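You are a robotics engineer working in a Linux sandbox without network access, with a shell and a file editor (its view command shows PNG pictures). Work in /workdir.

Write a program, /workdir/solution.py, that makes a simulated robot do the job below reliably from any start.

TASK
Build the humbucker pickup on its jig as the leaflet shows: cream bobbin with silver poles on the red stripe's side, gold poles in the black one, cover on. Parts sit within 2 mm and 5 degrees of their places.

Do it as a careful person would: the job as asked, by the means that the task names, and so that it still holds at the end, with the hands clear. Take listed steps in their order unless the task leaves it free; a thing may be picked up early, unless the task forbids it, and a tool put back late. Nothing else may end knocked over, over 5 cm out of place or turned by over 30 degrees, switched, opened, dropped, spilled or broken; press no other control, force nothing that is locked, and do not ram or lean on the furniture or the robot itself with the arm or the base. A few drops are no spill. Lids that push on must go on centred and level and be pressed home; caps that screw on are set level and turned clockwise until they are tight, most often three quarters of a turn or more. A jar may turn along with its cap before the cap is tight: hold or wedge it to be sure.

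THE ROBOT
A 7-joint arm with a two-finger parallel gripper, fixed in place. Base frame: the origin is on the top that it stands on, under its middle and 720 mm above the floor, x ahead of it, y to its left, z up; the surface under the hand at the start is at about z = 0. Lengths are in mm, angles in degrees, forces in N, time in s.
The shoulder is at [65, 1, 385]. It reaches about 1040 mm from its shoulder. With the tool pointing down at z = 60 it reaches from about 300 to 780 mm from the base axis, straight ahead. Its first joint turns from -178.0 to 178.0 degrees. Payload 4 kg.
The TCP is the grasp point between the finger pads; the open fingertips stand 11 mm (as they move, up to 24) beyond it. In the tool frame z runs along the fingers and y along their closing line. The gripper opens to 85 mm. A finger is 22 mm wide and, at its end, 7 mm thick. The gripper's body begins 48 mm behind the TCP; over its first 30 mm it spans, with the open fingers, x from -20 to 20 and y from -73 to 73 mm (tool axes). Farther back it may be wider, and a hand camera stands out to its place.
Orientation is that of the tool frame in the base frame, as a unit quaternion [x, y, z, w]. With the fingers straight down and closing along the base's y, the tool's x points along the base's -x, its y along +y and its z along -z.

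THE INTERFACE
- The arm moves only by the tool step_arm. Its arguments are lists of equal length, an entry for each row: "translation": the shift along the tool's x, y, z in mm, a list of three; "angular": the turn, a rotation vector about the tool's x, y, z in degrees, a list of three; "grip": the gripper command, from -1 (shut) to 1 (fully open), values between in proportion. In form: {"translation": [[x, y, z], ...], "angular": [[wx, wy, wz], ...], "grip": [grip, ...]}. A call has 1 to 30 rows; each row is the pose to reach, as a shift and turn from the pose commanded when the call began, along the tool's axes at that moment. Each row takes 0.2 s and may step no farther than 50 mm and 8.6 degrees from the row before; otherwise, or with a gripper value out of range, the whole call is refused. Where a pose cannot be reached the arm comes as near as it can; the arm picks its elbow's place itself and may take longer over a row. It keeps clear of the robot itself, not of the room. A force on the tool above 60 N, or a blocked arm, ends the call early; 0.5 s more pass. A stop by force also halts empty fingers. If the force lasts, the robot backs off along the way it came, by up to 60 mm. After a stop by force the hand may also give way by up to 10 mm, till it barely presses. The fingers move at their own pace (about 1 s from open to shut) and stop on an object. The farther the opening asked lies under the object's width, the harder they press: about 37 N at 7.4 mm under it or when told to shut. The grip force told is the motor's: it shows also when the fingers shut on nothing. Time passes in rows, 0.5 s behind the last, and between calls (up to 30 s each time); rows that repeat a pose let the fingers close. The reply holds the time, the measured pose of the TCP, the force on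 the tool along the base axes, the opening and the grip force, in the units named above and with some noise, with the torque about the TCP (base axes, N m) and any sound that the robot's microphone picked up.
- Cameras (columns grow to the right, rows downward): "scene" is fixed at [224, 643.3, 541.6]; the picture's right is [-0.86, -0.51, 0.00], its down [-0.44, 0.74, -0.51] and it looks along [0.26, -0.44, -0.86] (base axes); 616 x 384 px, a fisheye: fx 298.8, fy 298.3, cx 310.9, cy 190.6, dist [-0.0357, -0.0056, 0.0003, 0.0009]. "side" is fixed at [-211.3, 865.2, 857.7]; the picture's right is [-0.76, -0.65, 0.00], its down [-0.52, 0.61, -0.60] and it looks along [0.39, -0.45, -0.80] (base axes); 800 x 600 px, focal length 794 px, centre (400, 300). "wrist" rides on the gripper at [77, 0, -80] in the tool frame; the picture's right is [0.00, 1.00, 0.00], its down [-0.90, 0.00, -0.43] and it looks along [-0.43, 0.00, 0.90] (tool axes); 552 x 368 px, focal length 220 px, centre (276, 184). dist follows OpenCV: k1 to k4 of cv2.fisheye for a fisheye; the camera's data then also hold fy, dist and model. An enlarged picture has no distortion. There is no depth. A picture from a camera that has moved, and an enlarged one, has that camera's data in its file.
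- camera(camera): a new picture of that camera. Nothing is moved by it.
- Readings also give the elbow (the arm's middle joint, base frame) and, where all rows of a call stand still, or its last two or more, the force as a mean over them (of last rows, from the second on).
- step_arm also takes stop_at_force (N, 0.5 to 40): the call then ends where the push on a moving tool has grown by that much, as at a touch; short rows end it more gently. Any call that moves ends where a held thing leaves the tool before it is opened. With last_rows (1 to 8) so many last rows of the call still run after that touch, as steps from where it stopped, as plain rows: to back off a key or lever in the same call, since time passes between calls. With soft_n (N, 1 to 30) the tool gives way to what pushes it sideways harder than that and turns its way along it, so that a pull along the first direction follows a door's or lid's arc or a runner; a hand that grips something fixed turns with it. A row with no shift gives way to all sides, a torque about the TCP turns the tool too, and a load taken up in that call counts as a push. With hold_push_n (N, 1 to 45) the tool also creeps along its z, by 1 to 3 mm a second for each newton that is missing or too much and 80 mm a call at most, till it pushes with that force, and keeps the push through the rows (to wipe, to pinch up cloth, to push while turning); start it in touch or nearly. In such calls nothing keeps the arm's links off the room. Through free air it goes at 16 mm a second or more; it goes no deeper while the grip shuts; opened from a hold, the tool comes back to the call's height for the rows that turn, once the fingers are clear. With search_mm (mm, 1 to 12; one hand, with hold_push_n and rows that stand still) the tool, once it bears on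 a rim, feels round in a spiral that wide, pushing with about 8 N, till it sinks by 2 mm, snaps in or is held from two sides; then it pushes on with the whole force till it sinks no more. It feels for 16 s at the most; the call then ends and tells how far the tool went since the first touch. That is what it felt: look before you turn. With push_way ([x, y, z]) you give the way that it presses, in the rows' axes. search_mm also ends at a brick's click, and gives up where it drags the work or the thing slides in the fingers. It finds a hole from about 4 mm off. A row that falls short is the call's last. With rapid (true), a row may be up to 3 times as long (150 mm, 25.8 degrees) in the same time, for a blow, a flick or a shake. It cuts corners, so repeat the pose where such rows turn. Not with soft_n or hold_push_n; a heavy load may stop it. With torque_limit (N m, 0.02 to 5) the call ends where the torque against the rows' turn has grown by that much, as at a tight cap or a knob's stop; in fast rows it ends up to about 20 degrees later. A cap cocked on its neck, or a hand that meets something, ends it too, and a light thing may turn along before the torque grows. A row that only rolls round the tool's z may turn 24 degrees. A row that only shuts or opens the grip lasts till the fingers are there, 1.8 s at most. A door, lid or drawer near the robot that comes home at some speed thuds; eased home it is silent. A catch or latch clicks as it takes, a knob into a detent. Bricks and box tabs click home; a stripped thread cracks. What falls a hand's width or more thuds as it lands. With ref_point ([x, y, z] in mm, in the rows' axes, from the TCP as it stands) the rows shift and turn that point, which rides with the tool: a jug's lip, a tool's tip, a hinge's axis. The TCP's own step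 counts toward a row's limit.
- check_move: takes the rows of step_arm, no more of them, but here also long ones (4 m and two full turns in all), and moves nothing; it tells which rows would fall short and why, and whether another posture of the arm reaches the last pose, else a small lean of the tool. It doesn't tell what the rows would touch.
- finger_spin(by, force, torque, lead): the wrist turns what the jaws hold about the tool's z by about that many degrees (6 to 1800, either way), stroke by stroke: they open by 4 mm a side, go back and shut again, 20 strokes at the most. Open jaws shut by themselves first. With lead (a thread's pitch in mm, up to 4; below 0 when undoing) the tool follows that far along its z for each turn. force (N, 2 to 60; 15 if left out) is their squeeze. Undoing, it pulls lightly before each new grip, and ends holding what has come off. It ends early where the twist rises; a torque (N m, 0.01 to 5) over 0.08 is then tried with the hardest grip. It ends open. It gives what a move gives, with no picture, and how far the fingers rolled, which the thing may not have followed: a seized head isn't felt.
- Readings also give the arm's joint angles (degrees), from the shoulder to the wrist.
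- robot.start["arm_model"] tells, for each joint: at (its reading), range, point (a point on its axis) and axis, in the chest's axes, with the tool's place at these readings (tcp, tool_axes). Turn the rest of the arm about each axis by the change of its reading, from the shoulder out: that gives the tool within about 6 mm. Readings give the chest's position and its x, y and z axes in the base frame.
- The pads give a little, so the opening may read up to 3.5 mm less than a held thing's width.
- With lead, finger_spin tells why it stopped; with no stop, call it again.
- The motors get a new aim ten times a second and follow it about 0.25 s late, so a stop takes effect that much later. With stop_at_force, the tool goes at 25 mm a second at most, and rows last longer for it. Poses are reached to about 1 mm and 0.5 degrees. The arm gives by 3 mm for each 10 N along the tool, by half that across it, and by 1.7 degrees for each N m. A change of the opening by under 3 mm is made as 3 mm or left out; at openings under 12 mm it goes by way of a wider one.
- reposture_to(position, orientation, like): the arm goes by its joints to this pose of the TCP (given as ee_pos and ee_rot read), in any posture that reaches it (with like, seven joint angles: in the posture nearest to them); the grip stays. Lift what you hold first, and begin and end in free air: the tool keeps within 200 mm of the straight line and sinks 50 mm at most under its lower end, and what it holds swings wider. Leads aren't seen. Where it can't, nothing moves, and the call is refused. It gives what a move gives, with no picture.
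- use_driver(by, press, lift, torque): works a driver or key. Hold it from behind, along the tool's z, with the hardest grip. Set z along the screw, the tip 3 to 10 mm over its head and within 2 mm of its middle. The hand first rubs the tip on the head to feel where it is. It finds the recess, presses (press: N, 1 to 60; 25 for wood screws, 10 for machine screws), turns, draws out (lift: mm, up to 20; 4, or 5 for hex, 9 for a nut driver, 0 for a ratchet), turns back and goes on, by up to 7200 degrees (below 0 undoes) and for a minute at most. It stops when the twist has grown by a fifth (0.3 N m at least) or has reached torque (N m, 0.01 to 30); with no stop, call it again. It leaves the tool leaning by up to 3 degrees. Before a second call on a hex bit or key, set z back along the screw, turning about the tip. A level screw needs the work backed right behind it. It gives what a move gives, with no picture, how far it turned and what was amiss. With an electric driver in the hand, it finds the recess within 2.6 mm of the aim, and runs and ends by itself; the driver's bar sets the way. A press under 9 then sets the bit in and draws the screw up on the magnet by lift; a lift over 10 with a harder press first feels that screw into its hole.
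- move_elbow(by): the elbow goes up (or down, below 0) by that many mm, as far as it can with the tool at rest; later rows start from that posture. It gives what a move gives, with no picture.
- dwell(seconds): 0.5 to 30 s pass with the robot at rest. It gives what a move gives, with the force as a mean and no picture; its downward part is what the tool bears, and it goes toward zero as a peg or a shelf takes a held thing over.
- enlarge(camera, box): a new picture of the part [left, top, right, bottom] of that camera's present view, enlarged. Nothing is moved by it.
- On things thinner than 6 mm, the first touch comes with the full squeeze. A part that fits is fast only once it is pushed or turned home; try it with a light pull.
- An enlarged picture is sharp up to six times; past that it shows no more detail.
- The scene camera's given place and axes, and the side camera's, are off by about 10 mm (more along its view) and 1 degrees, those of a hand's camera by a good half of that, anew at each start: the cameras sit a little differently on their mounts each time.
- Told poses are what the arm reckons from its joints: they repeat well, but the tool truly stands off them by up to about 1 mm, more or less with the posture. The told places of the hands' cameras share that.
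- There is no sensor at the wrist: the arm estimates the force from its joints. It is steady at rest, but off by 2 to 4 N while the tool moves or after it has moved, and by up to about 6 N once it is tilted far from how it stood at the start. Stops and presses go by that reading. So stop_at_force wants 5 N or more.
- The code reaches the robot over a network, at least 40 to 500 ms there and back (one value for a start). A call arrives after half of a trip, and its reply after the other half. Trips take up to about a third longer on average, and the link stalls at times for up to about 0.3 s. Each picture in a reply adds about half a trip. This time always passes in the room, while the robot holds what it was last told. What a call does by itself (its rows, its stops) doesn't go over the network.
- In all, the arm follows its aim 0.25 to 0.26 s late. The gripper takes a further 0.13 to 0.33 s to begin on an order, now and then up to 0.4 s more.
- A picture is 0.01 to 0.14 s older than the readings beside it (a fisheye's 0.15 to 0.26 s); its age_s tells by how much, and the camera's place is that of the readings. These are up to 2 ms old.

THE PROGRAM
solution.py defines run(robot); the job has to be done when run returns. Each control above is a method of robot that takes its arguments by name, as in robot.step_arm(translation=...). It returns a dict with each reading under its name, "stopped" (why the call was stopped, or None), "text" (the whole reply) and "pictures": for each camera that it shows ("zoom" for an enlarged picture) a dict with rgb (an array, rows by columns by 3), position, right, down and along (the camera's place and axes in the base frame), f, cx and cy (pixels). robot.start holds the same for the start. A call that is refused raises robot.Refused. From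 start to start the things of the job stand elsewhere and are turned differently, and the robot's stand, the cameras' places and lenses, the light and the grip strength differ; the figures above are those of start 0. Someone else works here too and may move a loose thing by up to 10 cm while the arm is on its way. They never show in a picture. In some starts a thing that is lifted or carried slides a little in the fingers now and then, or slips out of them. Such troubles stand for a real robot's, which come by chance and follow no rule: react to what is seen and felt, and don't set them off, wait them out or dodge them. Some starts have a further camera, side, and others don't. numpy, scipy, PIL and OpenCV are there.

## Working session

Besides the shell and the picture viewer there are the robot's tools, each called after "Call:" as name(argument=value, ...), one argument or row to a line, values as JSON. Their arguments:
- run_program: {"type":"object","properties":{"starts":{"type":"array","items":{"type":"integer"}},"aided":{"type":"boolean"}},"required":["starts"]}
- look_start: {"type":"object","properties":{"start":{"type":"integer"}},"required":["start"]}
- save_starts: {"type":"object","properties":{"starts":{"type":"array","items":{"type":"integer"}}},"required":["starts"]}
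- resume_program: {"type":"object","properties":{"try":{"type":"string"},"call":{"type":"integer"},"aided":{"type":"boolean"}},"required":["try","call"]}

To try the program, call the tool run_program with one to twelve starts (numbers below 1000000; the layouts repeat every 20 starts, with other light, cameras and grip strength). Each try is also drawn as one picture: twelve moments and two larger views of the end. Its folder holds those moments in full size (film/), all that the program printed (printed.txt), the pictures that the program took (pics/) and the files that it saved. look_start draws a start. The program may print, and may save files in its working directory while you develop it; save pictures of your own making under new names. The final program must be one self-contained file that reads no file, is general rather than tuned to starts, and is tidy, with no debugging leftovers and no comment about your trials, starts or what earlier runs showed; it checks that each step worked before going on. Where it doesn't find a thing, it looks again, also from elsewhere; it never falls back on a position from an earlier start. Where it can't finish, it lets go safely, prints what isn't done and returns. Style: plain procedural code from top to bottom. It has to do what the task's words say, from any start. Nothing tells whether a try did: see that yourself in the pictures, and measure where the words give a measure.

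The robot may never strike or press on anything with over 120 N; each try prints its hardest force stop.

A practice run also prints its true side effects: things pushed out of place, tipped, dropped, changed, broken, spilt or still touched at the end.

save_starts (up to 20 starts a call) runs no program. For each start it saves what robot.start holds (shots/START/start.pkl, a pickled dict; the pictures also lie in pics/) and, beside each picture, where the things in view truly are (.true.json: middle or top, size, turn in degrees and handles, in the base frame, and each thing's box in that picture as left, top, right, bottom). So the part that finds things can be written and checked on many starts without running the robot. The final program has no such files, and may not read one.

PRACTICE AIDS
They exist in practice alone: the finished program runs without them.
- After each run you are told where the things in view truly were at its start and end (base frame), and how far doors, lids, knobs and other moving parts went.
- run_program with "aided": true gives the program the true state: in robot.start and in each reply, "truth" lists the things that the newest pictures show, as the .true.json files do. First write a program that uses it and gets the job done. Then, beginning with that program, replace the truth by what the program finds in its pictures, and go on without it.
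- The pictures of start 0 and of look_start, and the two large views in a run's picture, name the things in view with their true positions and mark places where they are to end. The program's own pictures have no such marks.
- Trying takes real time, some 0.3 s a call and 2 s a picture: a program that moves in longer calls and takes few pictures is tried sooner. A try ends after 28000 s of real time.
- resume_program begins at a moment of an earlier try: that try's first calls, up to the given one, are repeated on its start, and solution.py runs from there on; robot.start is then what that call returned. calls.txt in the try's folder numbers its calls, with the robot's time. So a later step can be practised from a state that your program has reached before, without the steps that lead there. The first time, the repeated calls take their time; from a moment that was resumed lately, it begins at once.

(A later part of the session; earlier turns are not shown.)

View /workdir/runs/055_start1406/film.png

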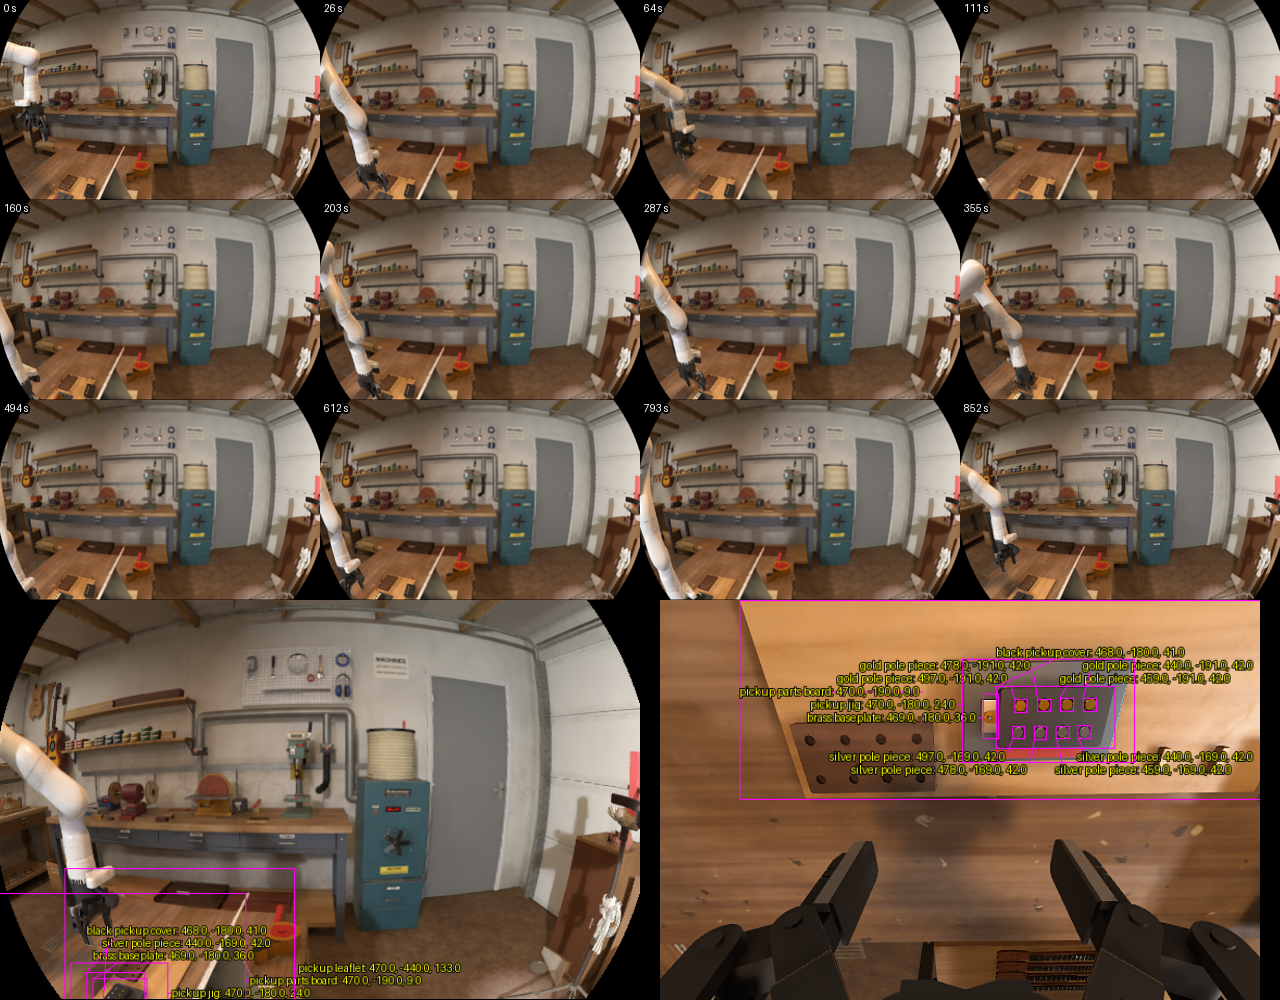

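```bash
cd /workdir && sed -n 420,900p solution.py
```

```text
            best, to_beat = other, other[1]
    return best


# ---------------------------------------------------------------- searching a plane

def plan_grid(frame, half_size, step, z):
    """A level grid of points (base frame) round the origin of frame."""
    x, y = (np.arange(-int(half / step), int(half / step) + 1) * step for half in half_size)
    grid = apply(frame, np.stack([*np.meshgrid(x, y), np.zeros((len(y), len(x)))], axis=-1))
    grid[..., 2] = z
    return grid


def plan_view(view, image, grid):
    """The image as it would look from above if all of it lay at the grid's height."""
    local = apply(inv(view.pose), grid)
    ratio = norm(grid[0, 1] - grid[0, 0]) * view.focal[0] / max(np.median(local[..., 2]), 50)
    if ratio > 1.3:
        image = cv2.GaussianBlur(image, (0, 0), 0.4 * ratio)
    seen = cv2.resize(in_sight(view, grid[::4, ::4]).astype(np.float32), grid.shape[1::-1]) > 0.99
    return sample(image, to_pixels(view, local)), seen


def edge_field(view, grid):
    """Edge strength times the doubled direction of the gradient, as complex numbers on the grid."""
    tones, seen = plan_view(view, view.tones, grid)
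    slope = (cv2.Sobel(tones, cv2.CV_32F, 1, 0) + 1j * cv2.Sobel(tones, cv2.CV_32F, 0, 1)) / 4
    field = (slope ** 2).sum(2)
    return field / (np.abs(field) + 0.06 ** 2) * seen, seen


def softened(field, sigma):
    return cv2.GaussianBlur(field.real, (0, 0), sigma) + 1j * cv2.GaussianBlur(field.imag, (0, 0), sigma)


def match(field, edges, step, yaws):
    """For each grid point, the best agreement of the outline with the field, and the yaw for it."""
    radius = int(norm(edges[:, :2], axis=1).max() / step) + 2
    size = [cv2.getOptimalDFTSize(n + radius) for n in np.maximum(field.shape, radius + 2)]
    spectrum = np.fft.fft2(field.astype(np.complex64), size)
    best, best_yaw = np.full(field.shape, -1.0), np.zeros(field.shape)
    for yaw in yaws:
        turned = transformed(turn(z=yaw), edges)
        cells = np.round(-turned[:, :2] / step).astype(int)
        kernel = np.zeros(size, np.complex64)
        np.add.at(kernel, (cells[:, 1], cells[:, 0]), -(turned[:, 3] - 1j * turned[:, 4]) ** 2 / len(edges))
        score = np.fft.ifft2(spectrum * np.fft.fft2(kernel)).real[:field.shape[0], :field.shape[1]]
        best_yaw[score > best] = yaw
        best = np.maximum(best, score)
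    return best, best_yaw


def peaks(score, spacing, least, most):
    """The highest grid points, at least spacing cells apart."""
    score, found = score.astype(np.float32), []
    while len(found) < most and score.max() > least:
        row, column = np.unravel_index(score.argmax(), score.shape)
        found.append((row, column))
        cv2.circle(score, (int(column), int(row)), int(spacing), -1, -1)
    return found


# ---------------------------------------------------------------- what stands in the hand's way

def block(top, size, rounding=0.0):
    """An obstacle: the pose of its top face, its size, and the radius of its upright edges."""
    middle, half = top @ shift(z=-size[2] / 2), np.array(size) / 2
    return SimpleNamespace(into=inv(middle), half=half, rounding=rounding,
                           top=middle[2, 3] + np.abs(middle[2, :3]) @ half)


def part_blocks(shape, pose):
    blocks = [block(pose, SIZE[shape], {"pole": POLE_RADIUS, "bobbin": 10.5}.get(shape, 2.0))]
    if shape == "plate":
        blocks.append(block(pose, (113, 10.6, 3.1), 5))
        blocks += [block(pose @ shift(x, y, 10), (4.4, 4.4, 10), 2.2)
                   for x in (-PIN_X, PIN_X) for y in (-ROW_Y, ROW_Y)]
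    return blocks


def fixtures(cell):
    """The table, the board with its rack and slats, the jig and the leaflet."""
    blocks = [block(np.eye(4), (4000, 4000, 100))]
    if cell.board is not None:
        blocks += [block(cell.board @ shift(z=BOARD_TOP), (520, 200, BOARD_TOP)),
                   block(cell.board @ shift(*RACK_AT, RACK_TOP), (140.3, 75, 9)),
                   block(cell.jig @ shift(z=JIG_BASE), (150, 90, JIG_BASE - BOARD_TOP)),
                   block(cell.jig @ shift(z=JIG_TOP), (115.5, 29.3, JIG_TOP - JIG_BASE))]
        blocks += [block(cell.board @ shift(*slat, RACK_TOP), (7.4, 28.8, 9)) for slat in SLATS_AT]
        blocks += [block(cell.jig @ shift(x, 0, 38), (5, 5, 9), 2.5) for x in (-EAR_X, EAR_X)]
    if cell.leaflet is not None:
        slant = LEAFLET_HEIGHT / np.cos(np.radians(LEAFLET_LEAN))
        face = cell.leaflet @ turn(x=90 - LEAFLET_LEAN) @ shift(0, slant / 2, 4)
        blocks.append(block(face, (LEAFLET_WIDTH + 16, slant + 10, 90)))
    return blocks


def obstacles(cell, without=None):
    parts = [part for part in cell.loose + cell.built if part is not without]
    return fixtures(cell) + [b for part in parts for b in part_blocks(part.shape, part.pose)]


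def distances(blocks, points):
    """How far each point is from the nearest block; negative inside one."""
    nearest = np.full(points.shape[:-1], np.inf)
    for b in blocks:
        over = np.abs(apply(b.into, points)) - b.half
        x, y = over[..., 0] + b.rounding, over[..., 1] + b.rounding
        side = np.hypot(np.maximum(x, 0), np.maximum(y, 0)) + np.minimum(np.maximum(x, y), 0) - b.rounding
        gap = np.hypot(np.maximum(side, 0), np.maximum(over[..., 2], 0))
        nearest = np.minimum(nearest, gap + np.minimum(np.maximum(side, over[..., 2]), 0))
    return nearest


def box_points(low, high, spacing):
    axes = [np.linspace(a, b, int(np.ceil((b - a) / spacing)) + 1) for a, b in zip(low, high)]
    points = np.stack(np.meshgrid(*axes), axis=-1).reshape(-1, 3)
    return points[(np.isclose(points, low) | np.isclose(points, high)).any(1)]


@lru_cache
def hand_balls(opening, spacing=4.0):
    """The hand as balls in the tool's frame: rows of centre and radius."""
    groups = []
    for index, (low, high) in enumerate(finger_boxes(opening)):
        pad = index in (0, 3)
        groups.append((box_points(low, high, spacing if pad else 2.5 * spacing), 0 if pad else 2))
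    camera = apply(shift(*CAMERA_AT) @ turn(y=-25.5), box_points((-13, -13, -26), (13, 13, 0), 13))
    groups += [(camera, 8), (box_points((40, -46, -170), (78, 46, -118), 24), 10),
               (box_points((-58, -18, -145), (-40, 18, -105), 24), 10),
               (np.array([(0, 0, z) for z in range(-330, -100, 20)]), 56)]
    return np.vstack([np.c_[points, np.full(len(points), radius)] for points, radius in groups])


def load_balls(shape, in_hand, spacing=10.0):
    length, width, height = SIZE[shape]
    length = 113 if shape == "plate" else length
    points = box_points((-length / 2, -width / 2, -height), (length / 2, width / 2, 0), spacing)
    return np.c_[apply(in_hand, points), np.zeros(len(points))]


def clearance(blocks, balls, poses):
    """The least gap between the balls and the blocks over these tool poses, up to 30 mm."""
    poses = np.asarray(poses).reshape(-1, 4, 4)
    points = (balls[:, :3] @ poses[:, :3, :3].transpose(0, 2, 1) + poses[:, None, :3, 3]).reshape(-1, 3)
    radii = np.tile(balls[:, 3], len(poses))
    soles, least = points[:, 2] - radii, 30.0
    for b in blocks:
        near = soles < b.top + least
        if near.any():
            least = min(least, (distances([b], points[near]) - radii[near]).min())
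    return float(least)


def hidden_by(parts):
    """A test for the points that these parts hide from an eye."""
    blocks = [b for part in parts for b in part_blocks(part.shape, part.pose)[:2]]

    def hidden(eye, points):
        rays = (eye - points) / norm(eye - points, axis=1, keepdims=True)
        return distances(blocks, points[:, None] + np.arange(2, 80, 2.5)[:, None] * rays[:, None]).min(1) < 0.5

    return hidden


def floor_height(cell, points):
    """The height of the fixed surface under each of these points."""
    on_board, on_jig = apply(inv(cell.board), points)[..., :2], apply(inv(cell.jig), points)[..., :2]
    height = np.zeros(points.shape[:-1])
    for place, half, top in ((on_board, (260, 100), BOARD_TOP), (on_board - RACK_AT, (70, 37.5), RACK_TOP),
                             *((on_board - slat, (3.7, 14.4), RACK_TOP) for slat in SLATS_AT),
                             (on_jig, (75, 45), JIG_BASE), (on_jig, (57.7, 14.6), JIG_TOP)):
        height[(np.abs(place) < half).all(-1)] = top
    for hole in RACK_HOLES:
        height[norm(on_board - hole, axis=-1) < 3] = RACK_FLOOR
    return height


def covered_height(cell, points):
    """The height of the top of the baseplate, bobbin or cover over each point; 0 where there is none."""
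    height = np.zeros(points.shape[:-1])
    for part in cell.loose + cell.built:
        if part.shape != "pole":
            plan = shift(*middle_of(part.shape, part.pose)) @ turn(z=yaw_of(part.pose))
            inside = (np.abs(apply(inv(plan), points)[..., :2]) < np.array(SIZE[part.shape][:2]) / 2).all(-1)
            height[inside] = np.maximum(height[inside], round(part.pose[2, 3]))
    return height


def behind_leaflet(cell, points):
    local = apply(inv(cell.leaflet), points)
    return (local[..., 1] > -3) & (np.abs(local[..., 0]) < LEAFLET_WIDTH / 2 + 10)


# ---------------------------------------------------------------- moving

def note(cell, reply):
    """Keeps the readings of a reply."""
    cell.tool = shift(*reply["ee_pos"])
    cell.tool[:3, :3] = Rotation.from_quat(reply["ee_rot"]).as_matrix()
    cell.reading = reply
    return reply


def as_rows(cell, poses):
    rows = np.array([to_vector(inv(cell.aim) @ pose) for pose in poses])
    for before, row in zip(rows, rows[1:]):
        if norm(row[3:] - before[3:]) > 180:
            row[3:] *= 1 - 360 / max(norm(row[3:]), 1e-6)
    return dict(translation=rows[:, :3].tolist(), angular=rows[:, 3:].tolist(),
                grip=[2 * cell.opening / FULL_OPENING - 1] * len(rows))


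def send(cell, poses, **options):
    """Runs the poses as rows and tells why they were stopped, if they were.

    Rows count from the commanded pose, which is not told: it is carried along and averaged with
    the readings, which scatter round it."""
    for first in range(0, len(poses), 20):
        chunk = poses[first:first + 20]
        reply = note(cell, cell.robot.step_arm(**as_rows(cell, chunk), **options))
        miss = to_vector(inv(chunk[-1]) @ cell.tool)
        unloaded = norm(reply["force"]) < 7
        fell_short = norm(miss[:3]) > (4 if unloaded else 20) or norm(miss[3:]) > 4
        if reply["stopped"] or fell_short or "hold_push_n" in options:
            cell.aim, cell.readings = cell.tool, 1
            return reply["stopped"] or ("the arm fell short" if fell_short else None)
        cell.readings += 1
        cell.aim = chunk[-1] @ from_vector(miss * max(0.15, 1 / cell.readings) * unloaded)
    return None


def line_to(start, goal, step, swing=6.0):
    change = to_vector(inv(start) @ goal)
    count = int(np.ceil(max(norm(change[:3]) / step, norm(change[3:]) / swing, 1e-6)))
    return [start @ from_vector(change * (k + 1) / count) for k in range(count)]


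def glide(cell, goal, step=12.0, **options):
    """Goes straight to a pose near by."""
    return send(cell, line_to(cell.aim, goal, step) + [goal], **options)


def set_opening(cell, opening):
    cell.opening = float(np.clip(opening, 0, FULL_OPENING))
    if abs(cell.reading["grip_width"] - cell.opening) > 1:
        send(cell, [cell.aim] * 4)


def rise(cell, height):
    """Backs straight up until the TCP is at least this high."""
    if cell.aim[2, 3] < height:
        glide(cell, shift(z=height - cell.aim[2, 3]) @ cell.aim, 25)


def to_polar(pose):
    """Radius, bearing and height of the TCP, the tool's lean, and its yaw from straight outward."""
    x, y, z = pose[:3, 3] - [*SHOULDER[:2], 0]
    bearing = np.degrees(np.arctan2(y, x))
    local = turn(z=-bearing) @ pose
    lean = align(np.array([0.0, 0.0, -1.0]), local[:3, 2])
    return np.r_[np.hypot(x, y), bearing, z, to_vector(lean)[3:5], yaw_of(inv(lean) @ local)]


def from_polar(polar):
    radius, bearing, z, lean_x, lean_y, yaw = polar
    return (shift(*SHOULDER[:2]) @ turn(z=bearing) @ shift(radius, 0, z) @ turn(lean_x, lean_y)
            @ pointing_down((0, 0, 0), yaw))


def strain(pose, slack=0.0):
    """How awkward the pose is for the arm: 0 when easy, infinite when out of reach."""
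    stretch = norm(apply(pose, (0, 0, -WRIST_TO_TCP)) - SHOULDER)
    _, _, _, lean_x, lean_y, yaw = to_polar(pose)
    if not 262 - slack < stretch < 716 + slack or abs(yaw) > 155 + slack:
        return np.inf
    return (max(0, 290 - stretch, stretch - 690) / 30 + max(0, abs(yaw) + abs(lean_x) / 2 - 90) / 30
            + max(0, -lean_y - 30) * max(0, stretch - 600) / 3000)


def sweep(start, goal, step):
    """The poses on a way round the shoulder, on which the wrist never passes its stop."""
    a, b = to_polar(start), to_polar(goal)
    change = b - a
    length = norm([change[0], np.radians(change[1]) * max(a[0], b[0]), change[2]])
    swing = norm(change[3:5]) + abs(change[5]) + abs(change[1])
    count = int(np.ceil(max(length / step, swing / 7.5, 1e-6)))
    return [from_polar(a + change * (k + 1) / count) for k in range(count)]


def route(cell, goal):
    """The lowest free way to the goal, as rows; None if there is none."""
    start, blocks = cell.aim, obstacles(cell)
    balls = hand_balls(round(cell.reading["grip_width"]), 8)
    if cell.held:
        balls = np.vstack([balls, load_balls(cell.held.shape, cell.held.in_hand)])
    needed = min(9.0, clearance(blocks, balls, [start, goal]) - 0.7)
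    step = 22 if cell.held else 40
    front = np.zeros(3) if cell.board is None else -cell.board[:3, 1]
    lowest = min(start[2, 3], goal[2, 3])
    for lift, pull in product((None, 0, 15, 30, 50, 80, 130, 220), (0, 60, 130)):
        if lift is None and (pull or cell.held or lowest < 100):
            continue
        stops = [start, goal]
        if lift is not None:
            level = max(start[2, 3], goal[2, 3], lowest + lift)
            raised = [shift(z=level - end[2, 3]) @ end for end in stops]
            stops = [start, raised[0], *[shift(*front * pull) @ end for end in raised], raised[1], goal]
        legs = [(a, b) for a, b in zip(stops, stops[1:]) if not np.allclose(a, b, atol=1e-3)]
        checked = [goal] + [pose for a, b in legs for pose in sweep(a, b, 12)]
        if all(strain(pose, 12) < np.inf or norm(pose - start) < 60 for pose in checked) \
                and clearance(blocks, balls, checked) > needed:
            return [pose for a, b in legs for pose in sweep(a, b, step) + [b]] or [goal]
    return None


def arm_can(cell, poses):
    """Asks the robot whether it gets through these poses."""
    stride = int(np.ceil(len(poses) / 28))
    try:
        return "fall short" not in cell.robot.check_move(**as_rows(cell, poses[::-stride][::-1]))["text"]
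    except cell.robot.Refused:
        return False


def swing_to(cell, bearing):
    """Turns the arm to this bearing, high over the bench; over the robot's mast if that is in the way."""
    rise(cell, 340)
    away = to_polar(cell.aim)[1]
    away += 30 * np.sign(away - bearing)
    past = np.clip(bearing, away - 80, away + 80)
    over = [(420, away, 340, 0, 0, 0), (460, away, 1050, 0, -90, 0), (460, past, 1050, 0, -90, 0),
            (420, past, 340, 0, 0, 0)]
    for polars in ([(420, bearing, 340, 0, 0, 0)], over):
        stops = [cell.aim] + [from_polar(polar) for polar in polars]
        rows = [pose for a, b in zip(stops, stops[1:]) for pose in sweep(a, b, 40) + [b]]
        if arm_can(cell, rows):
            send(cell, rows)
            return


def raise_elbow(cell):
    """Brings an elbow that has swung aside back over the arm, where it leaves the wrist most room."""
    arm = apply(cell.tool, (0, 0, -WRIST_TO_TCP)) - SHOULDER
    elbow = np.array(cell.reading["elbow"]) - SHOULDER
    side = np.cross(arm, (0, 0, 1))
    if abs(elbow @ side) > 0.5 * norm(np.cross(arm, elbow)) * norm(side) / norm(arm):
        note(cell, cell.robot.move_elbow(by=150))
        cell.aim, cell.readings = cell.tool, 1


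def travel(cell, plans):
    """Goes to the stop of the first plan that the arm can follow to its goal, and returns that plan."""
    raise_elbow(cell)
    barred = []
    for plan in plans:
        if any(alike(plan.goal, goal, 25, 7) for goal in barred):
            continue
        rows = route(cell, plan.stop)
        if rows is not None and arm_can(cell, rows + [plan.goal]):
            stopped = send(cell, rows + [plan.stop])
            if stopped:
                raise Trouble(f"a move was stopped: {stopped}")
            return plan
        barred.append(plan.goal)
        if len(barred) == 30:
            break
    raise Trouble("no free way was found")


def cheapest(plans, surcharge):
    """The plans in the order of their cost plus a surcharge, which is worked out only where needed."""
    queue = [(plan.cost, index, False) for index, plan in enumerate(plans)]
    heapify(queue)
    while queue and queue[0][0] < np.inf:
        cost, index, complete = heappop(queue)
        if complete:
            yield plans[index]
        else:
            heappush(queue, (cost + surcharge(plans[index]), index, True))


# ---------------------------------------------------------------- looking

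NOMINAL_MOUNT = shift(*CAMERA_AT) @ turn(y=-25.47) @ turn(z=90)


def hand_camera(cell, tool):
    """A stand-in for the view that the hand's camera has at this tool pose."""
    return SimpleNamespace(**{**vars(cell.lens), "pose": tool @ NOMINAL_MOUNT @ cell.mount,
                              "tool": tool, "opening": cell.reading["grip_width"]})


def snap(cell, corners):
    """A picture from the hand's camera, enlarged so that these points fill it."""
    camera = hand_camera(cell, cell.tool)
    size = np.array(camera.rgb.shape[1::-1], float)
    pixels = np.clip(to_pixels(camera, apply(inv(camera.pose), corners)) + 0.5, 0, size)
    half = size / 2 * np.clip((np.ptp(pixels, axis=0) / size).max(), 1 / 6, 1)
    middle = np.clip((pixels.min(0) + pixels.max(0)) / 2, half, size - half)
    box = np.r_[middle - half, middle + half].round(1).tolist()
    picture = cell.robot.enlarge(camera="wrist", box=box)["pictures"]["zoom"]
    return make_view(picture, cell.mount, cell.tool, cell.reading["grip_width"])


def corners_of(frame, half_size):
    return apply(frame, [(x * half_size[0], y * half_size[1], 0) for x in (-1, 1) for y in (-1, 1)])


def viewpoints(cell, corners, offset, yaws):
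    """Plans for tool poses, easiest first, that show the corners from about this offset to their middle."""
    middle = corners.mean(0)
    outward = np.r_[middle[:2] - SHOULDER[:2], 0]
    outward /= norm(outward)
    plans = []
    for (rank, yaw), lean, move, farther in product(enumerate(yaws), (0, -12, 12, -24, 24),
                                                    (0, -0.2, 0.2, -0.4, 0.4), (1, 1.3, 1.7)):
        facing = turn(*np.cross(outward, (0, 0, 1)) * lean) @ pointing_down((0, 0, 0), yaw)
        back = turn(z=yaw)[:3, 0] * 0.18 * offset[2]
        tool = shift(*middle + (offset + back + outward * move * offset[2]) * farther) @ facing @ shift(*-CAMERA_AT)
        cost = strain(tool) + rank * 0.3 + abs(lean) / 15 + abs(move) * 4 + (farther - 1) * 4
        plans.append(SimpleNamespace(cost=cost, stop=tool, goal=tool))
    blocks, balls = obstacles(cell), hand_balls(cell.opening, 8)

    def surcharge(plan):
        usable = in_sight(hand_camera(cell, plan.stop), corners).all() and clearance(blocks, balls, plan.stop) > 12
        return 0 if usable else np.inf

    return cheapest(plans, surcharge)


def look(cell, frame, half_size, offset, yaws):
    corners = corners_of(frame, half_size)
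    travel(cell, viewpoints(cell, corners, np.array(offset, float), yaws))
    return snap(cell, corners)


def look_twice(cell, frame, half_size, height, slant=0.35):
    """Two views of a level patch, from over either end of it; from a side where an end is out of reach."""
    yaw = yaw_of(frame)
    yaws = sorted((yaw - 90, yaw + 90), key=lambda option: abs(wrap(option - yaw_of(cell.aim))))
    ends = sorted((-slant, slant), key=lambda end: norm(apply(frame, (end * height, 0, 0)) - cell.aim[:3, 3]))
    views = []
    for x, y in [(end, 0) for end in ends] + [(0, 1.5 * slant), (0, -1.5 * slant)]:
        try:
            views.append(look(cell, frame, half_size, frame[:3, :3] @ (x, y, 1) * height, yaws + [yaw, yaw + 180]))
        except Trouble:
            rise(cell, 150)
        if len(views) == 2:
            return views
    raise Trouble("no free way to a viewpoint was found")


# ---------------------------------------------------------------- the jig, the board, the leaflet

STRIPE_POINTS = segment((-35, -37.1, JIG_BASE), (35, -37.1, JIG_BASE), 9)[:, :3]


def redness(view, jig):
    colour = colour_at(view, apply(jig, STRIPE_POINTS))
    return 0.0 if colour is None else (colour[0] - 2 * colour[1] + colour[2]) / (colour.sum() + 20)


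def jig_candidates(view, frame, half_size, step):
    """Scores and poses of jig-like rectangles with a red stripe, the best first."""
    grid = plan_grid(frame, half_size, step, JIG_BASE)
    field = softened(edge_field(view, grid)[0], 0.8)
    score, yaws = match(field, np.vstack([JIG_RIM, JIG_STRIPE[::2], JIG_PLATFORM]), step, range(0, 360, 4))
    found = []
    for index in peaks(score, 8 / step, 0.15, 15):
        jig = shift(*grid[index][:2]) @ turn(z=yaw_of(frame) + yaws[index])
        red = max(redness(view, jig @ shift(y=y)) for y in (-4, 0, 4))
        if red > 0.15:
            found.append((score[index] + min(red, 0.35), jig))
    return sorted(found, key=lambda candidate: -candidate[0])


def jig_guesses(cell):
    """Where the jig may be: from the first pictures, then from the hand's camera all round."""
    found = [candidate for picture in cell.robot.start["pictures"].values()
```

```bash
cd /workdir && sed -n 900,1370p solution.py
```

```text
    found = [candidate for picture in cell.robot.start["pictures"].values()
             for candidate in jig_candidates(make_view(picture), shift(250), (550, 750), 2.5)[:2]]
    for _, jig in sorted(found, key=lambda candidate: -candidate[0])[:3]:
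        yield jig
    bearing = to_polar(cell.aim)[1]
    for target in sorted(range(-120, 121, 40), key=lambda option: abs(option - bearing)):
        swing_to(cell, target)
        frame = shift(*cell.aim[:2, 3]) @ turn(z=target)
        view = snap(cell, corners_of(frame, (250, 400)))
        for _, jig in jig_candidates(view, frame, (330, 450), 2.0)[:1]:
            yield jig


def find_leaflet(view, board):
    """The pose of the middle of the leaflet's front foot: the edge where wood turns to paper."""
    paper = np.log(view.rgb[..., 2] + 25)
    best = 0.0, board @ shift(0, 140)
    for yaw in np.arange(-20, 20.1, 0.5):
        frame = board @ shift(0, 180) @ turn(z=yaw)
        grid = plan_grid(frame, (400, 70), 2.0, 0.0)
        plan, seen = plan_view(view, paper, grid)
        step = np.clip(plan[3:, :, 0] - plan[:-3, :, 0], 0, 0.4) * seen[3:] * seen[:-3]
        score = cv2.blur(step, (LEAFLET_WIDTH // 2, 2), borderType=cv2.BORDER_CONSTANT)
        row, column = np.unravel_index(score.argmax(), score.shape)
        if score[row, column] > max(best[0], 0.15):
            best = score[row, column], shift(*grid[row + 1, column]) @ turn(z=yaw_of(frame))
    return best[1]


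def jig_in_view(view, guess):
    """The jig's pose in the frame of a camera whose own place is known only roughly; None if unclear."""
    results = []
    for _, jig in jig_candidates(view, guess, (115, 90), 1.2)[:2]:
        ray = apply(jig, (0, 0, JIG_BASE)) - view.pose[:3, 3]
        results += [fit("bare jig", shift(*ray / norm(ray) * depth) @ jig, [view], (6, 6, 10, 1.5, 1.5, 3),
                        (7, 5, 3, 2, 1.5, 1)) for depth in (0, -12, 12)]
    jig, quality = max(results, key=lambda result: result[1], default=(guess, 0))
    return inv(view.pose) @ jig if quality > 0.5 else None


def calibrate(cell, views):
    """Finds the camera's true seat on the hand, and the jig, from those views of the jig that agree."""
    corners = corners_of(shift(z=JIG_BASE), (75, 45))
    jigs = [jig_in_view(view, cell.jig) for view in views]
    sightings = [(view, apply(jig, corners)) for view, jig in zip(views, jigs) if jig is not None]

    def poses(change):
        return from_vector(change), cell.jig @ shift(*change[6:8]) @ turn(z=change[8])

    def misses(change):
        mount, jig = poses(change)
        pairs = [(apply(inv(view.told @ mount) @ jig, corners), seen) for view, seen in sightings]
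        off = [(a / a[:, 2:] - b / b[:, 2:])[:, :2] * b[:, 2:] for a, b in pairs]
        return np.r_[np.ravel(off), change[:6] / (6, 6, 8, 0.6, 0.6, 0.6)]

    while len(sightings) >= len(views) - 2:
        result = least_squares(misses, np.zeros(9))
        worst = np.abs(result.fun[:-6]).reshape(len(sightings), -1).max(1)
        if worst.max() < 3.5:
            cell.mount, cell.jig = poses(result.x)
            for view in views:
                view.pose = view.told @ cell.mount
            return
        sightings.pop(worst.argmax())
    raise Trouble("the views of the jig do not agree")


def find_station(cell):
    """Finds the jig, the board and the leaflet, and calibrates the hand's camera on the jig."""
    set_opening(cell, FULL_OPENING)
    for guess in jig_guesses(cell):
        swing_to(cell, to_polar(guess)[1])
        try:
            yaw = yaw_of(guess)
            overview = look(cell, guess @ shift(0, 45), (300, 165), guess[:3, 1] * 10 + (0, 0, 400),
                            (yaw - 90, yaw + 90))
            seen = jig_candidates(overview, guess, (150, 120), 1.5)
            if not seen or seen[0][0] < 0.6:
                continue
            cell.jig = seen[0][1]
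            cell.board = cell.jig @ shift(*np.negative(JIG_AT))
            cell.leaflet = find_leaflet(overview, cell.board)
            bearing = to_polar(cell.jig)[1]
            side = np.sign(to_polar(cell.aim)[5])
            views = [look(cell, cell.jig @ shift(z=JIG_BASE), (90, 60), (0, 0, 185),
                          [bearing + side * (yaw + more) for more in (0, -20, 20)]) for yaw in (120, 40, -40, -120)]
            calibrate(cell, views + [overview])
            views += look_twice(cell, cell.jig @ shift(z=JIG_BASE), (90, 60), 240, 0.7)
            calibrate(cell, views + [overview])
            cell.board = fit("board", cell.jig @ shift(*np.negative(JIG_AT)), [overview],
                             (10, 10, 0, 0, 0, 3), (8, 5, 3, 2, 1.5))[0]
            cell.leaflet = find_leaflet(overview, cell.board)
            return
        except Trouble:
            cell.jig = cell.board = cell.leaflet = None
    raise Trouble("the jig was not found")


def new_cell(robot):
    """All that is known of the workplace."""
    cell = SimpleNamespace(robot=robot, opening=FULL_OPENING, readings=1, mount=np.eye(4),
                           lens=make_view(robot.start["pictures"]["wrist"]),
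                           jig=None, board=None, leaflet=None, loose=[], built=[], held=None,
                           surveys=0, looked_at=[], mishaps=[], doubt=None)
    note(cell, robot.start)
    cell.aim = cell.tool
    return cell


# ---------------------------------------------------------------- finding loose parts

# A lying pole: its rim and streaks, and crosswise strokes past its ends that count against longer edges.
POLE_SIDE = np.vstack([rectangle(0, 0, 0, SIZE["pole"][2], 2 * POLE_RADIUS, 1, 1)]
                      + [segment((-8, y, 0), (8, y, 0), 8) for y in (-2.5, 0, 2.5)]
                      + [segment((x, -6, 0), (x, 6, 0), 5) for x in (-19, -16, -13, 13, 16, 19)])
FACES = {"plate": np.vstack([PLATE_RIM, PLATE_HOLES]), "bobbin": BOBBIN_FACE,
         "cover": np.vstack([COVER_RIM, COVER_HOLES]), "edgewise": outline("edgewise", np.array([0, 0, 200]))}


def bobbin_name(views, pose):
    """Tells cream from black by the face's brightness against the whole picture's."""
    face = apply(pose, [(x, y, 0) for x in (-19.2, 0, 19.2) for y in (-6, 0, 6)])
    shades = [colour[1] / np.median(view.rgb[..., 1]) for view in views
              if (colour := colour_at(view, face)) is not None]
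    return "cream bobbin" if min(shades, default=0) > 1.1 else "black bobbin"


def goldness(views, pose):
    """How much less blue the pole reflects than the things round it do."""
    skin = apply(pose, np.vstack([arc(0, 0, z, 3, 12)[:, :3] for z in (-1, -3, -6, -9, -12, -15)]))
    around = apply(shift(*middle_of("pole", pose)), arc(0, 0, 0, 17, 24)[:, :3])
    values = []
    for view in views:
        rgb = [sample(view.rgb, to_pixels(view, apply(inv(view.pose), points))) for points in (skin, around)]
        yellow = [np.log((colours[:, 1] + 8) / (colours[:, 2] + 8)) for colours in rgb]
        values.append(np.percentile(yellow[0], 70) - np.median(yellow[1]))
    return float(np.mean(values))


def as_part(shape, pose, quality, views):
    if shape == "pole":
        name = "gold pole" if goldness(views, pose) > 0.3 else "silver pole"
    else:
        name = {"plate": "baseplate", "edgewise": "bobbin", "cover": "cover"}.get(shape) or bobbin_name(views, pose)
    return SimpleNamespace(name=name, shape=shape, pose=pose, quality=quality, close_up=False, step=None)


def core_of(part):
    """Points well inside a part."""
    length, width, height = SIZE[part.shape]
    return apply(part.pose, list(product(np.linspace(-0.5, 0.5, 5) * max(length - 10, 0),
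                                         np.linspace(-0.5, 0.5, 3) * max(width - 21, 0),
                                         np.array([-0.2, -0.5, -0.8]) * height)))


def overlap(part, other):
    gap = distances(part_blocks(other.shape, other.pose)[:1], core_of(part)).min()
    apart = norm(middle_of(part.shape, part.pose) - middle_of(other.shape, other.pose))
    return gap < (2 if part.shape == "pole" else 0) or apart < 7


def within(frame, half_size, part, margin=0.0):
    return (np.abs(apply(inv(frame), middle_of(part.shape, part.pose))[:2]) < np.add(half_size, margin)).all()


def best_apart(parts):
    """Of parts that would take up the same room, keeps the one that is seen best."""
    kept = []
    for part in sorted(parts, key=lambda part: (part.shape == "pole", -part.quality)):
        if not any(overlap(part, other) for other in kept):
            kept.append(part)
    return kept


def fit_flat_part(shape, guess, views):
    """The best fit of a flat part near this guess, at whatever height and lean it lies."""
    ray = guess[:3, 3] - views[0].pose[:3, 3]
    best = guess, 0.0
    for roll, higher in product((0, -22, 22), (0, -7, 7)):
        start = shift(*ray / ray[2] * higher) @ guess @ turn(x=roll)
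        best = max(best, fit(shape, start, views, (5, 5, 6, 12, 8, 4), (4, 3, 2, 1.5, 1, 0.7)),
                   key=lambda result: result[1])
        if best[1] > 0.83:
            break
    return best


def levelled(cell, part):
    """Takes the small errors of height and lean out of a part that lies flat on a level floor."""
    length, width, height = SIZE[part.shape]
    middle = middle_of(part.shape, part.pose)
    if part.shape == "pole" and tilt_of(part.pose) > 78:
        floor = floor_height(cell, apply(part.pose, [(0, 0, -3), (0, 0, 3 - height)])).max()
        if abs(middle[2] - POLE_RADIUS - floor) < 3:
            heading = yaw_of(part.pose @ turn(y=-90))
            part.pose = shift(*middle[:2], floor + POLE_RADIUS) @ turn(z=heading) @ turn(y=90) @ shift(z=height / 2)
    elif part.shape != "pole" and tilt_of(part.pose) < 8:
        sole = box_points((-length / 2.8, -width / 6, 0), (length / 2.8, width / 6, 0), 3)
        floor = floor_height(cell, apply(part.pose, sole)).max()
        if abs(part.pose[2, 3] - height - floor) < 2.5:
            part.pose = shift(*part.pose[:2, 3], floor + height) @ turn(z=yaw_of(part.pose))
    return part


def find_flat_parts(cell, views, frame, half_size, shapes, levels):
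    """The loose parts of these shapes in the patch, with their tops near one of these heights."""
    found = []
    for shape, level, pair in product(sorted(shapes), levels, (views, views[::-1])):
        grid = plan_grid(frame, np.add(half_size, 40), 1.2, level - 4 * (shape == "plate"))
        score, yaws = match(softened(edge_field(pair[0], grid)[0], 0.8), FACES[shape], 1.2, range(0, 180, 3))
        for index in peaks(score, 10, 0.28, 3):
            guess = SimpleNamespace(shape=shape, pose=shift(*grid[index]) @ turn(z=yaw_of(frame) + yaws[index]))
            if not any(part.quality > 0.8 and overlap(guess, part) for part in found):
                found.append(as_part(shape, *fit_flat_part(shape, guess.pose, pair), views))
    return [levelled(cell, part) for part in found if part.quality > 0.5 and within(frame, half_size, part, 15)
            and distances(fixtures(cell), core_of(part)).min() > -2.5
            and not any(overlap(part, built) for built in cell.built)]


def pole_quality(pose, views):
    """How well all views bear out a pole: its outline, and its top face or the streaks along its side."""
    outlines, marks = [], []
    for view in views:
        if not in_sight(view, apply(pose, [(0, 0, 0), (0, 0, -10)])).all():
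            return 0.0
        own, score = fit("pole", pose, [view], (0.6, 0.6, 0, 0, 0, 0), (0.8, 0.5), shift(*middle_of("pole", pose)))
        outlines.append(score)
        if tilt_of(pose) < 10:
            marks.append(support("pole top", own, [view]))
        else:
            streaks = [support("streaks", own @ shift(z=z), [view]) for z in (0, -20, 20)]
            marks.append(streaks[0] - max(0, *streaks[1:]) / 2)
    return (np.mean(outlines) + min(marks)) / 2


def fit_pole(guess, views):
    spread = (1.5, 1.5, 0.5, 0, 0, 0) if tilt_of(guess) < 10 else (2, 2, 2, 8, 8, 8)
    pose = fit("pole", guess, views, spread, (2, 1.5, 1, 0.7, 0.5), shift(*middle_of("pole", guess)))[0]
    return pose, pole_quality(pose, views)


def pole_guesses(cell, views, frame, half_size):
    """Poses of what may be poles, standing, lying or leaning on the surfaces in the patch."""
    step, length = 0.85, SIZE["pole"][2]
    ground = plan_grid(frame, half_size, step, 0)
    free = ~behind_leaflet(cell, ground)
    surface = np.maximum(floor_height(cell, ground), covered_height(cell, ground)).astype(np.float32)
    lowest, highest = (near(surface, np.ones((21, 21))) for near in (cv2.erode, cv2.dilate))

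    def search(edges, height, yaws, allowed, least):
        if not (allowed & free).any():
            return []
        grid = plan_grid(frame, half_size, step, height)
        scores, angles = zip(*(match(softened(edge_field(view, grid)[0], 0.6), edges, step, yaws) for view in views))
        yaw = yaw_of(frame) + np.angle(np.exp(2j * np.radians(angles)).sum(0), deg=True) / 2
        score = (np.mean(scores, axis=0) + np.min(scores, axis=0)) / 2 * (allowed & free)
        return [(index, shift(*grid[index]) @ turn(z=yaw[index])) for index in peaks(score, 6 / step, least, 8)]

    for level in np.unique(surface):
        allowed = cv2.dilate((surface == level).astype(np.uint8), np.ones((7, 7))) > 0
        for _, guess in search(POLE_TOP, level + length, [0], allowed, 0.2):
            yield guess
    for level in np.arange(0, surface.max() + 2.3, 4.5):
        allowed = (lowest < level + 2.3) & (highest > level - 2.3)
        for index, guess in search(POLE_SIDE, level + POLE_RADIUS, range(0, 180, 12), allowed, 0.2):
            for lean in (0, -35, 35) if highest[index] > lowest[index] else (0,):
                pose = guess @ turn(y=90 + lean) @ shift(z=length / 2)
                if support("streaks", pose, views) > 0.2:
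                    yield pose


def known_rings(cell):
    """The middles of the holes and of the fitted poles' tops, which can pass for a loose pole's top."""
    rings = [apply(cell.board, (*hole, RACK_TOP)) for hole in RACK_HOLES]
    rings += [apply(part.pose, (x, 0, 4.9)) for part in cell.built if part.shape == "bobbin" for x in HOLES_X]
    for part in cell.loose + cell.built:
        rows = {"bobbin": (0,), "cover": (-ROW_Y, ROW_Y)}.get(part.shape, ())
        rings += [apply(part.pose, (x, y, 0)) for x in HOLES_X for y in rows]
    return np.array(rings)


def off_line(points, view, target):
    """How near the line of sight to the target passes any of the points."""
    eye = view.pose[:3, 3]
    return min((norm(np.cross(point - eye, target - eye)) / norm(target - eye) for point in points), default=np.inf)


def find_poles(cell, views, frame, half_size):
    """The poles in the patch, without those that would stick in something or repeat a clearer one."""
    solid = fixtures(cell) + [b for part in cell.loose + cell.built if part.shape != "pole"
                              for b in part_blocks(part.shape, part.pose)]
    fits = [fit_pole(guess, views) for guess in pole_guesses(cell, views, frame, half_size)]
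    found = []
    for pose, quality in sorted(fits, key=lambda result: -result[1]):
        if quality < 0.25 or distances(solid, apply(pose, [(0, 0, z) for z in (-5, -7, -9.5)])).min() < 3:
            continue
        if tilt_of(pose) < 10 and all(off_line(known_rings(cell), view, pose[:3, 3]) < 2 for view in views):
            continue
        clearer = [middle_of("pole", part.pose) for part in found]
        if all(off_line(clearer, view, middle_of("pole", pose)) > 6 for view in views):
            found.append(levelled(cell, as_part("pole", pose, quality, views)))
    return best_apart(found)


def missing(cell):
    return [step for step in STEPS if not any(part.step is step for part in cell.built)]


def may_be(name, other):
    """Whether two names can mean the same part; a bobbin on its side is just a "bobbin"."""
    return name in other or other in name


def shortfall(cell, name, least_quality):
    """How many of the parts of this name that are still needed have not been seen that well."""
    return (sum(may_be(step.name, name) for step in missing(cell))
            - sum(may_be(part.name, name) and part.quality > least_quality for part in cell.loose))


def inspect(cell, patches, half_size, height, slant=0.35, levels=(21, 35, 50)):
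    """Looks at these patches of the bench, and renews what is known of the loose parts in them."""
    set_opening(cell, FULL_OPENING)
    seen = []
    for frame in patches:
        with suppress(Trouble):
            seen.append((look_twice(cell, frame, np.add(half_size, 14), height, slant), frame, half_size))
    cell.loose = [part for part in cell.loose
                  if not any(within(frame, half_size, part, -3) for _, frame, _ in seen)]
    shapes = {step.shape for step in missing(cell)} - {"pole"}
    for patch in seen:
        cell.loose = best_apart(cell.loose + find_flat_parts(cell, *patch, shapes, levels))
    for patch in seen:
        if shortfall(cell, "bobbin", 0.6) > 0:
            cell.loose = best_apart(cell.loose + find_flat_parts(cell, *patch, ["edgewise"], levels))
    for patch in seen:
        cell.loose = best_apart(cell.loose + find_poles(cell, *patch))
    cell.loose = [part for part in cell.loose if part.quality > (0.45 if part.shape == "pole" else 0.75)
                  or shortfall(cell, part.name, part.quality) > 0]


def patch_at(cell, point):
    return shift(*point[:2], 15) @ turn(z=yaw_of(cell.board))


def look_closely(cell, point, shape):
    """Inspects the bench round the point; from other angles if it has been inspected before."""
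    half_size, height = ((50, 38), 150) if shape == "pole" else ((80, 60), 200)
    repeats = sum(norm(point[:2] - before[:2]) < 15 for before in cell.looked_at)
    cell.looked_at.append(point)
    patch = patch_at(cell, point) @ turn(z=(0, 25, -25, 50, -50)[repeats % 5])
    inspect(cell, [patch], half_size, height, (0.35, 0.25, 0.45)[repeats % 3])
    for part in cell.loose:
        part.close_up |= within(patch, half_size, part, -3)


def survey(cell):
    """Looks over the board and the bench round it; wider and from other places each time."""
    if cell.surveys < 2:
        xs, ys, slant = (205, 0, -205), (-115, 65), 0.35 - 0.1 * cell.surveys
    else:
        stagger = (0, 50, -50, 25, -25)[(cell.surveys - 2) % 5]
        xs, ys = np.add((300, 100, -100, -300), stagger), np.add((-215, -40, 110), stagger / 2)
        slant = 0.45 - 0.15 * (cell.surveys % 2)
    patches = [cell.board @ shift(x, y, 15) for row, y in enumerate(ys) for x in xs[::(-1) ** row]]
    inspect(cell, patches, (105, 92), 250, slant, (21, 35, 50) if cell.surveys else (21,))
    cell.surveys += 1


def look_for(cell, wanted, point):
    """Looks round this point, and wider if a part like the wanted one has gone from there."""
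    look_closely(cell, point, wanted.shape)
    if shortfall(cell, wanted.name, 0.33) > 0:
        inspect(cell, [patch_at(cell, point)], (112, 105), 270)


# ---------------------------------------------------------------- planning grasps and placings

GRIP_DEPTHS = {"plate": (6, 4, 2.4), "bobbin": (8, 4.4, 3.2), "edgewise": (7, 5),
               "pole": (8, 6, 4.2), "cover": (9, 6, 4)}
ENGAGEMENT = {"plate": 8.7, "bobbin": 10.0, "pole": 14.0, "cover": 14.0}
PAD_HALF_WIDTH, TURNING_LEAN, TOPPLING_LEAN = 11.0, 50.0, 46.0
REGRASP_COST = 6.0


def hand_gap(blocks, openings, tools):
    return min(clearance(blocks, hand_balls(opening), tools) for opening in openings)


def way_out(tool):
    """The most upward direction in which the fingers can leave what is between them."""
    way = np.array([0, 0, 1]) - tool[:3, 1] * tool[2, 1]
    return way / norm(way)


def squared(shape, in_hand, opening):
    """The pose in the hand that a part takes once the jaws have shut on it to this opening."""
    middle = middle_of(shape, in_hand)
    up = in_hand[:3, 2] * (-1 if in_hand[2, 2] > 0 else 1)
    lie = turn(y=np.degrees(np.arctan2(-up[0], -up[2]))) @ turn(x=180)
    if shape == "pole" and opening > 15:
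        lie = turn(z=-90) @ turn(y=-90)
    return shift(middle[0], 0, middle[2]) @ lie @ shift(z=SIZE[shape][2] / 2)


def upright_grasps(part):
    """Ways to take a part from above: cost, whether to regrasp, width between the pads, fingertips' pose."""
    _, width, height = SIZE[part.shape]
    if part.shape == "pole":
        yaws, alongs, rolls = range(0, 360, 15), (0, -5, 5), (0,)
    else:
        yaws, alongs = (0, 180), (0, -12, 12, -24, 24)
        rolls = range(-35, 36, 5) if tilt_of(part.pose) > 4 else (0, -6, 6, -12, 12)
    for yaw, along, roll, pitch in product(yaws, alongs, rolls, (0, -8, 8, -16, 16, -24, 24)):
        askew = abs(roll) > 8
        depths = [height / 2 + more for more in (5, 3.5, 2, 0.5)] if askew else GRIP_DEPTHS[part.shape]
        for rank, depth in enumerate(depths):
            bite = depth - width / 2 * abs(np.sin(np.radians(roll)))
            cost = (abs(pitch) / 10 + abs(roll) / 5 + abs(along) / max(alongs) * 1.5 + rank * 0.7
                    + 3 * max(0, 3.2 - bite))
            tips = (part.pose @ turn(z=yaw) @ shift(along, 0, -height / 2) @ turn(x=roll)
                    @ shift(z=height / 2 - depth) @ turn(y=pitch) @ turn(x=180))
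            yield cost, askew or part.shape == "edgewise", width, tips


def lying_grasps(part):
    """The same for a pole that lies or leans: at a slant by one end, to turn it upright, else square on."""
    middle, width = middle_of("pole", part.pose), SIZE["pole"][1]
    for end, facing, (rank, below) in product((1, -1), (0, 180), enumerate((3.7, 3.0))):
        axis = part.pose[:3, 2] * end
        slope = np.degrees(np.arcsin(axis[2]))
        along_pole = shift(*middle) @ turn(z=np.degrees(np.arctan2(axis[1], axis[0]))) @ turn(y=-slope)
        for lean, corner in product((TURNING_LEAN, TURNING_LEAN + 10, TURNING_LEAN - 5), (4.5, 6, 3)):
            if lean - slope <= TURNING_LEAN + 3:
                cost = abs(lean - TURNING_LEAN) / 8 + abs(corner - 4.5) / 3 + rank + facing / 90
                yield cost, True, width, (along_pole @ shift(corner, 0, -below) @ turn(y=lean)
                                          @ shift(-PAD_HALF_WIDTH) @ turn(z=180 - facing) @ turn(x=180))
        for lean, along in product((0, 10, 20), (0, 4, 8)):
            yield (5 + lean / 10 + along / 5 + rank, True, width,
                   along_pole @ shift(along, 0, -below) @ turn(y=lean) @ turn(z=facing) @ turn(x=180))
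    yield from pinches(part)


def pinches(part):
    """The same from above, by its ends or askew, for a pole that has rolled against something."""
    skin = apply(part.pose, np.vstack([arc(0, 0, -z, POLE_RADIUS, 24)[:, :3]
                                       for z in np.linspace(0, SIZE["pole"][2], 20)]))
    above = shift(*middle_of("pole", part.pose)) @ turn(z=yaw_of(part.pose @ turn(y=-90)))
    radius, bearing = to_polar(above)[:2]
    lean = turn(*turn(z=bearing)[:3, 1] * np.degrees((np.clip(radius, 272, 705) - radius) / WRIST_TO_TCP))
    for angle, along in product(range(0, 360, 10), np.arange(-15, 15.1, 1.5)):
        pads = above @ turn(z=angle) @ shift(along)
        x, y, _ = apply(inv(pads), skin).T
        between = np.abs(x) < PAD_HALF_WIDTH
        bite = np.ptp(x[between]) if between.any() else 0
        for rank, below in enumerate((3.7, 2.5, 1.5) if bite > 4 else ()):
            cost = 8 + abs((angle + 45) % 90 - 45) / 15 + max(0, 9 - bite) / 2 + abs(along) / 15 + rank
            tips = pads @ shift(0, (y[between].min() + y[between].max()) / 2, -below) @ turn(x=180)
            tips[:3, :3] = lean[:3, :3] @ tips[:3, :3]
            yield cost, True, round(np.ptp(y[between])), tips


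def grasps(cell, part, seat):
    """Plans for taking the part, the best first; those that can seat it at once are preferred."""
    width = SIZE[part.shape][1]
    lying = part.shape == "pole" and tilt_of(part.pose) > 10
    plans = []
    for cost, regrasp, span, tips in (lying_grasps if lying else upright_grasps)(part):
        goal = tips @ shift(z=-tip_reach(width))
        stop = shift(*way_out(goal) * 34) @ goal
        turning = abs(to_polar(goal)[5] - to_polar(cell.aim)[5]) / 400
        cost += strain(goal) + turning + REGRASP_COST * regrasp
```

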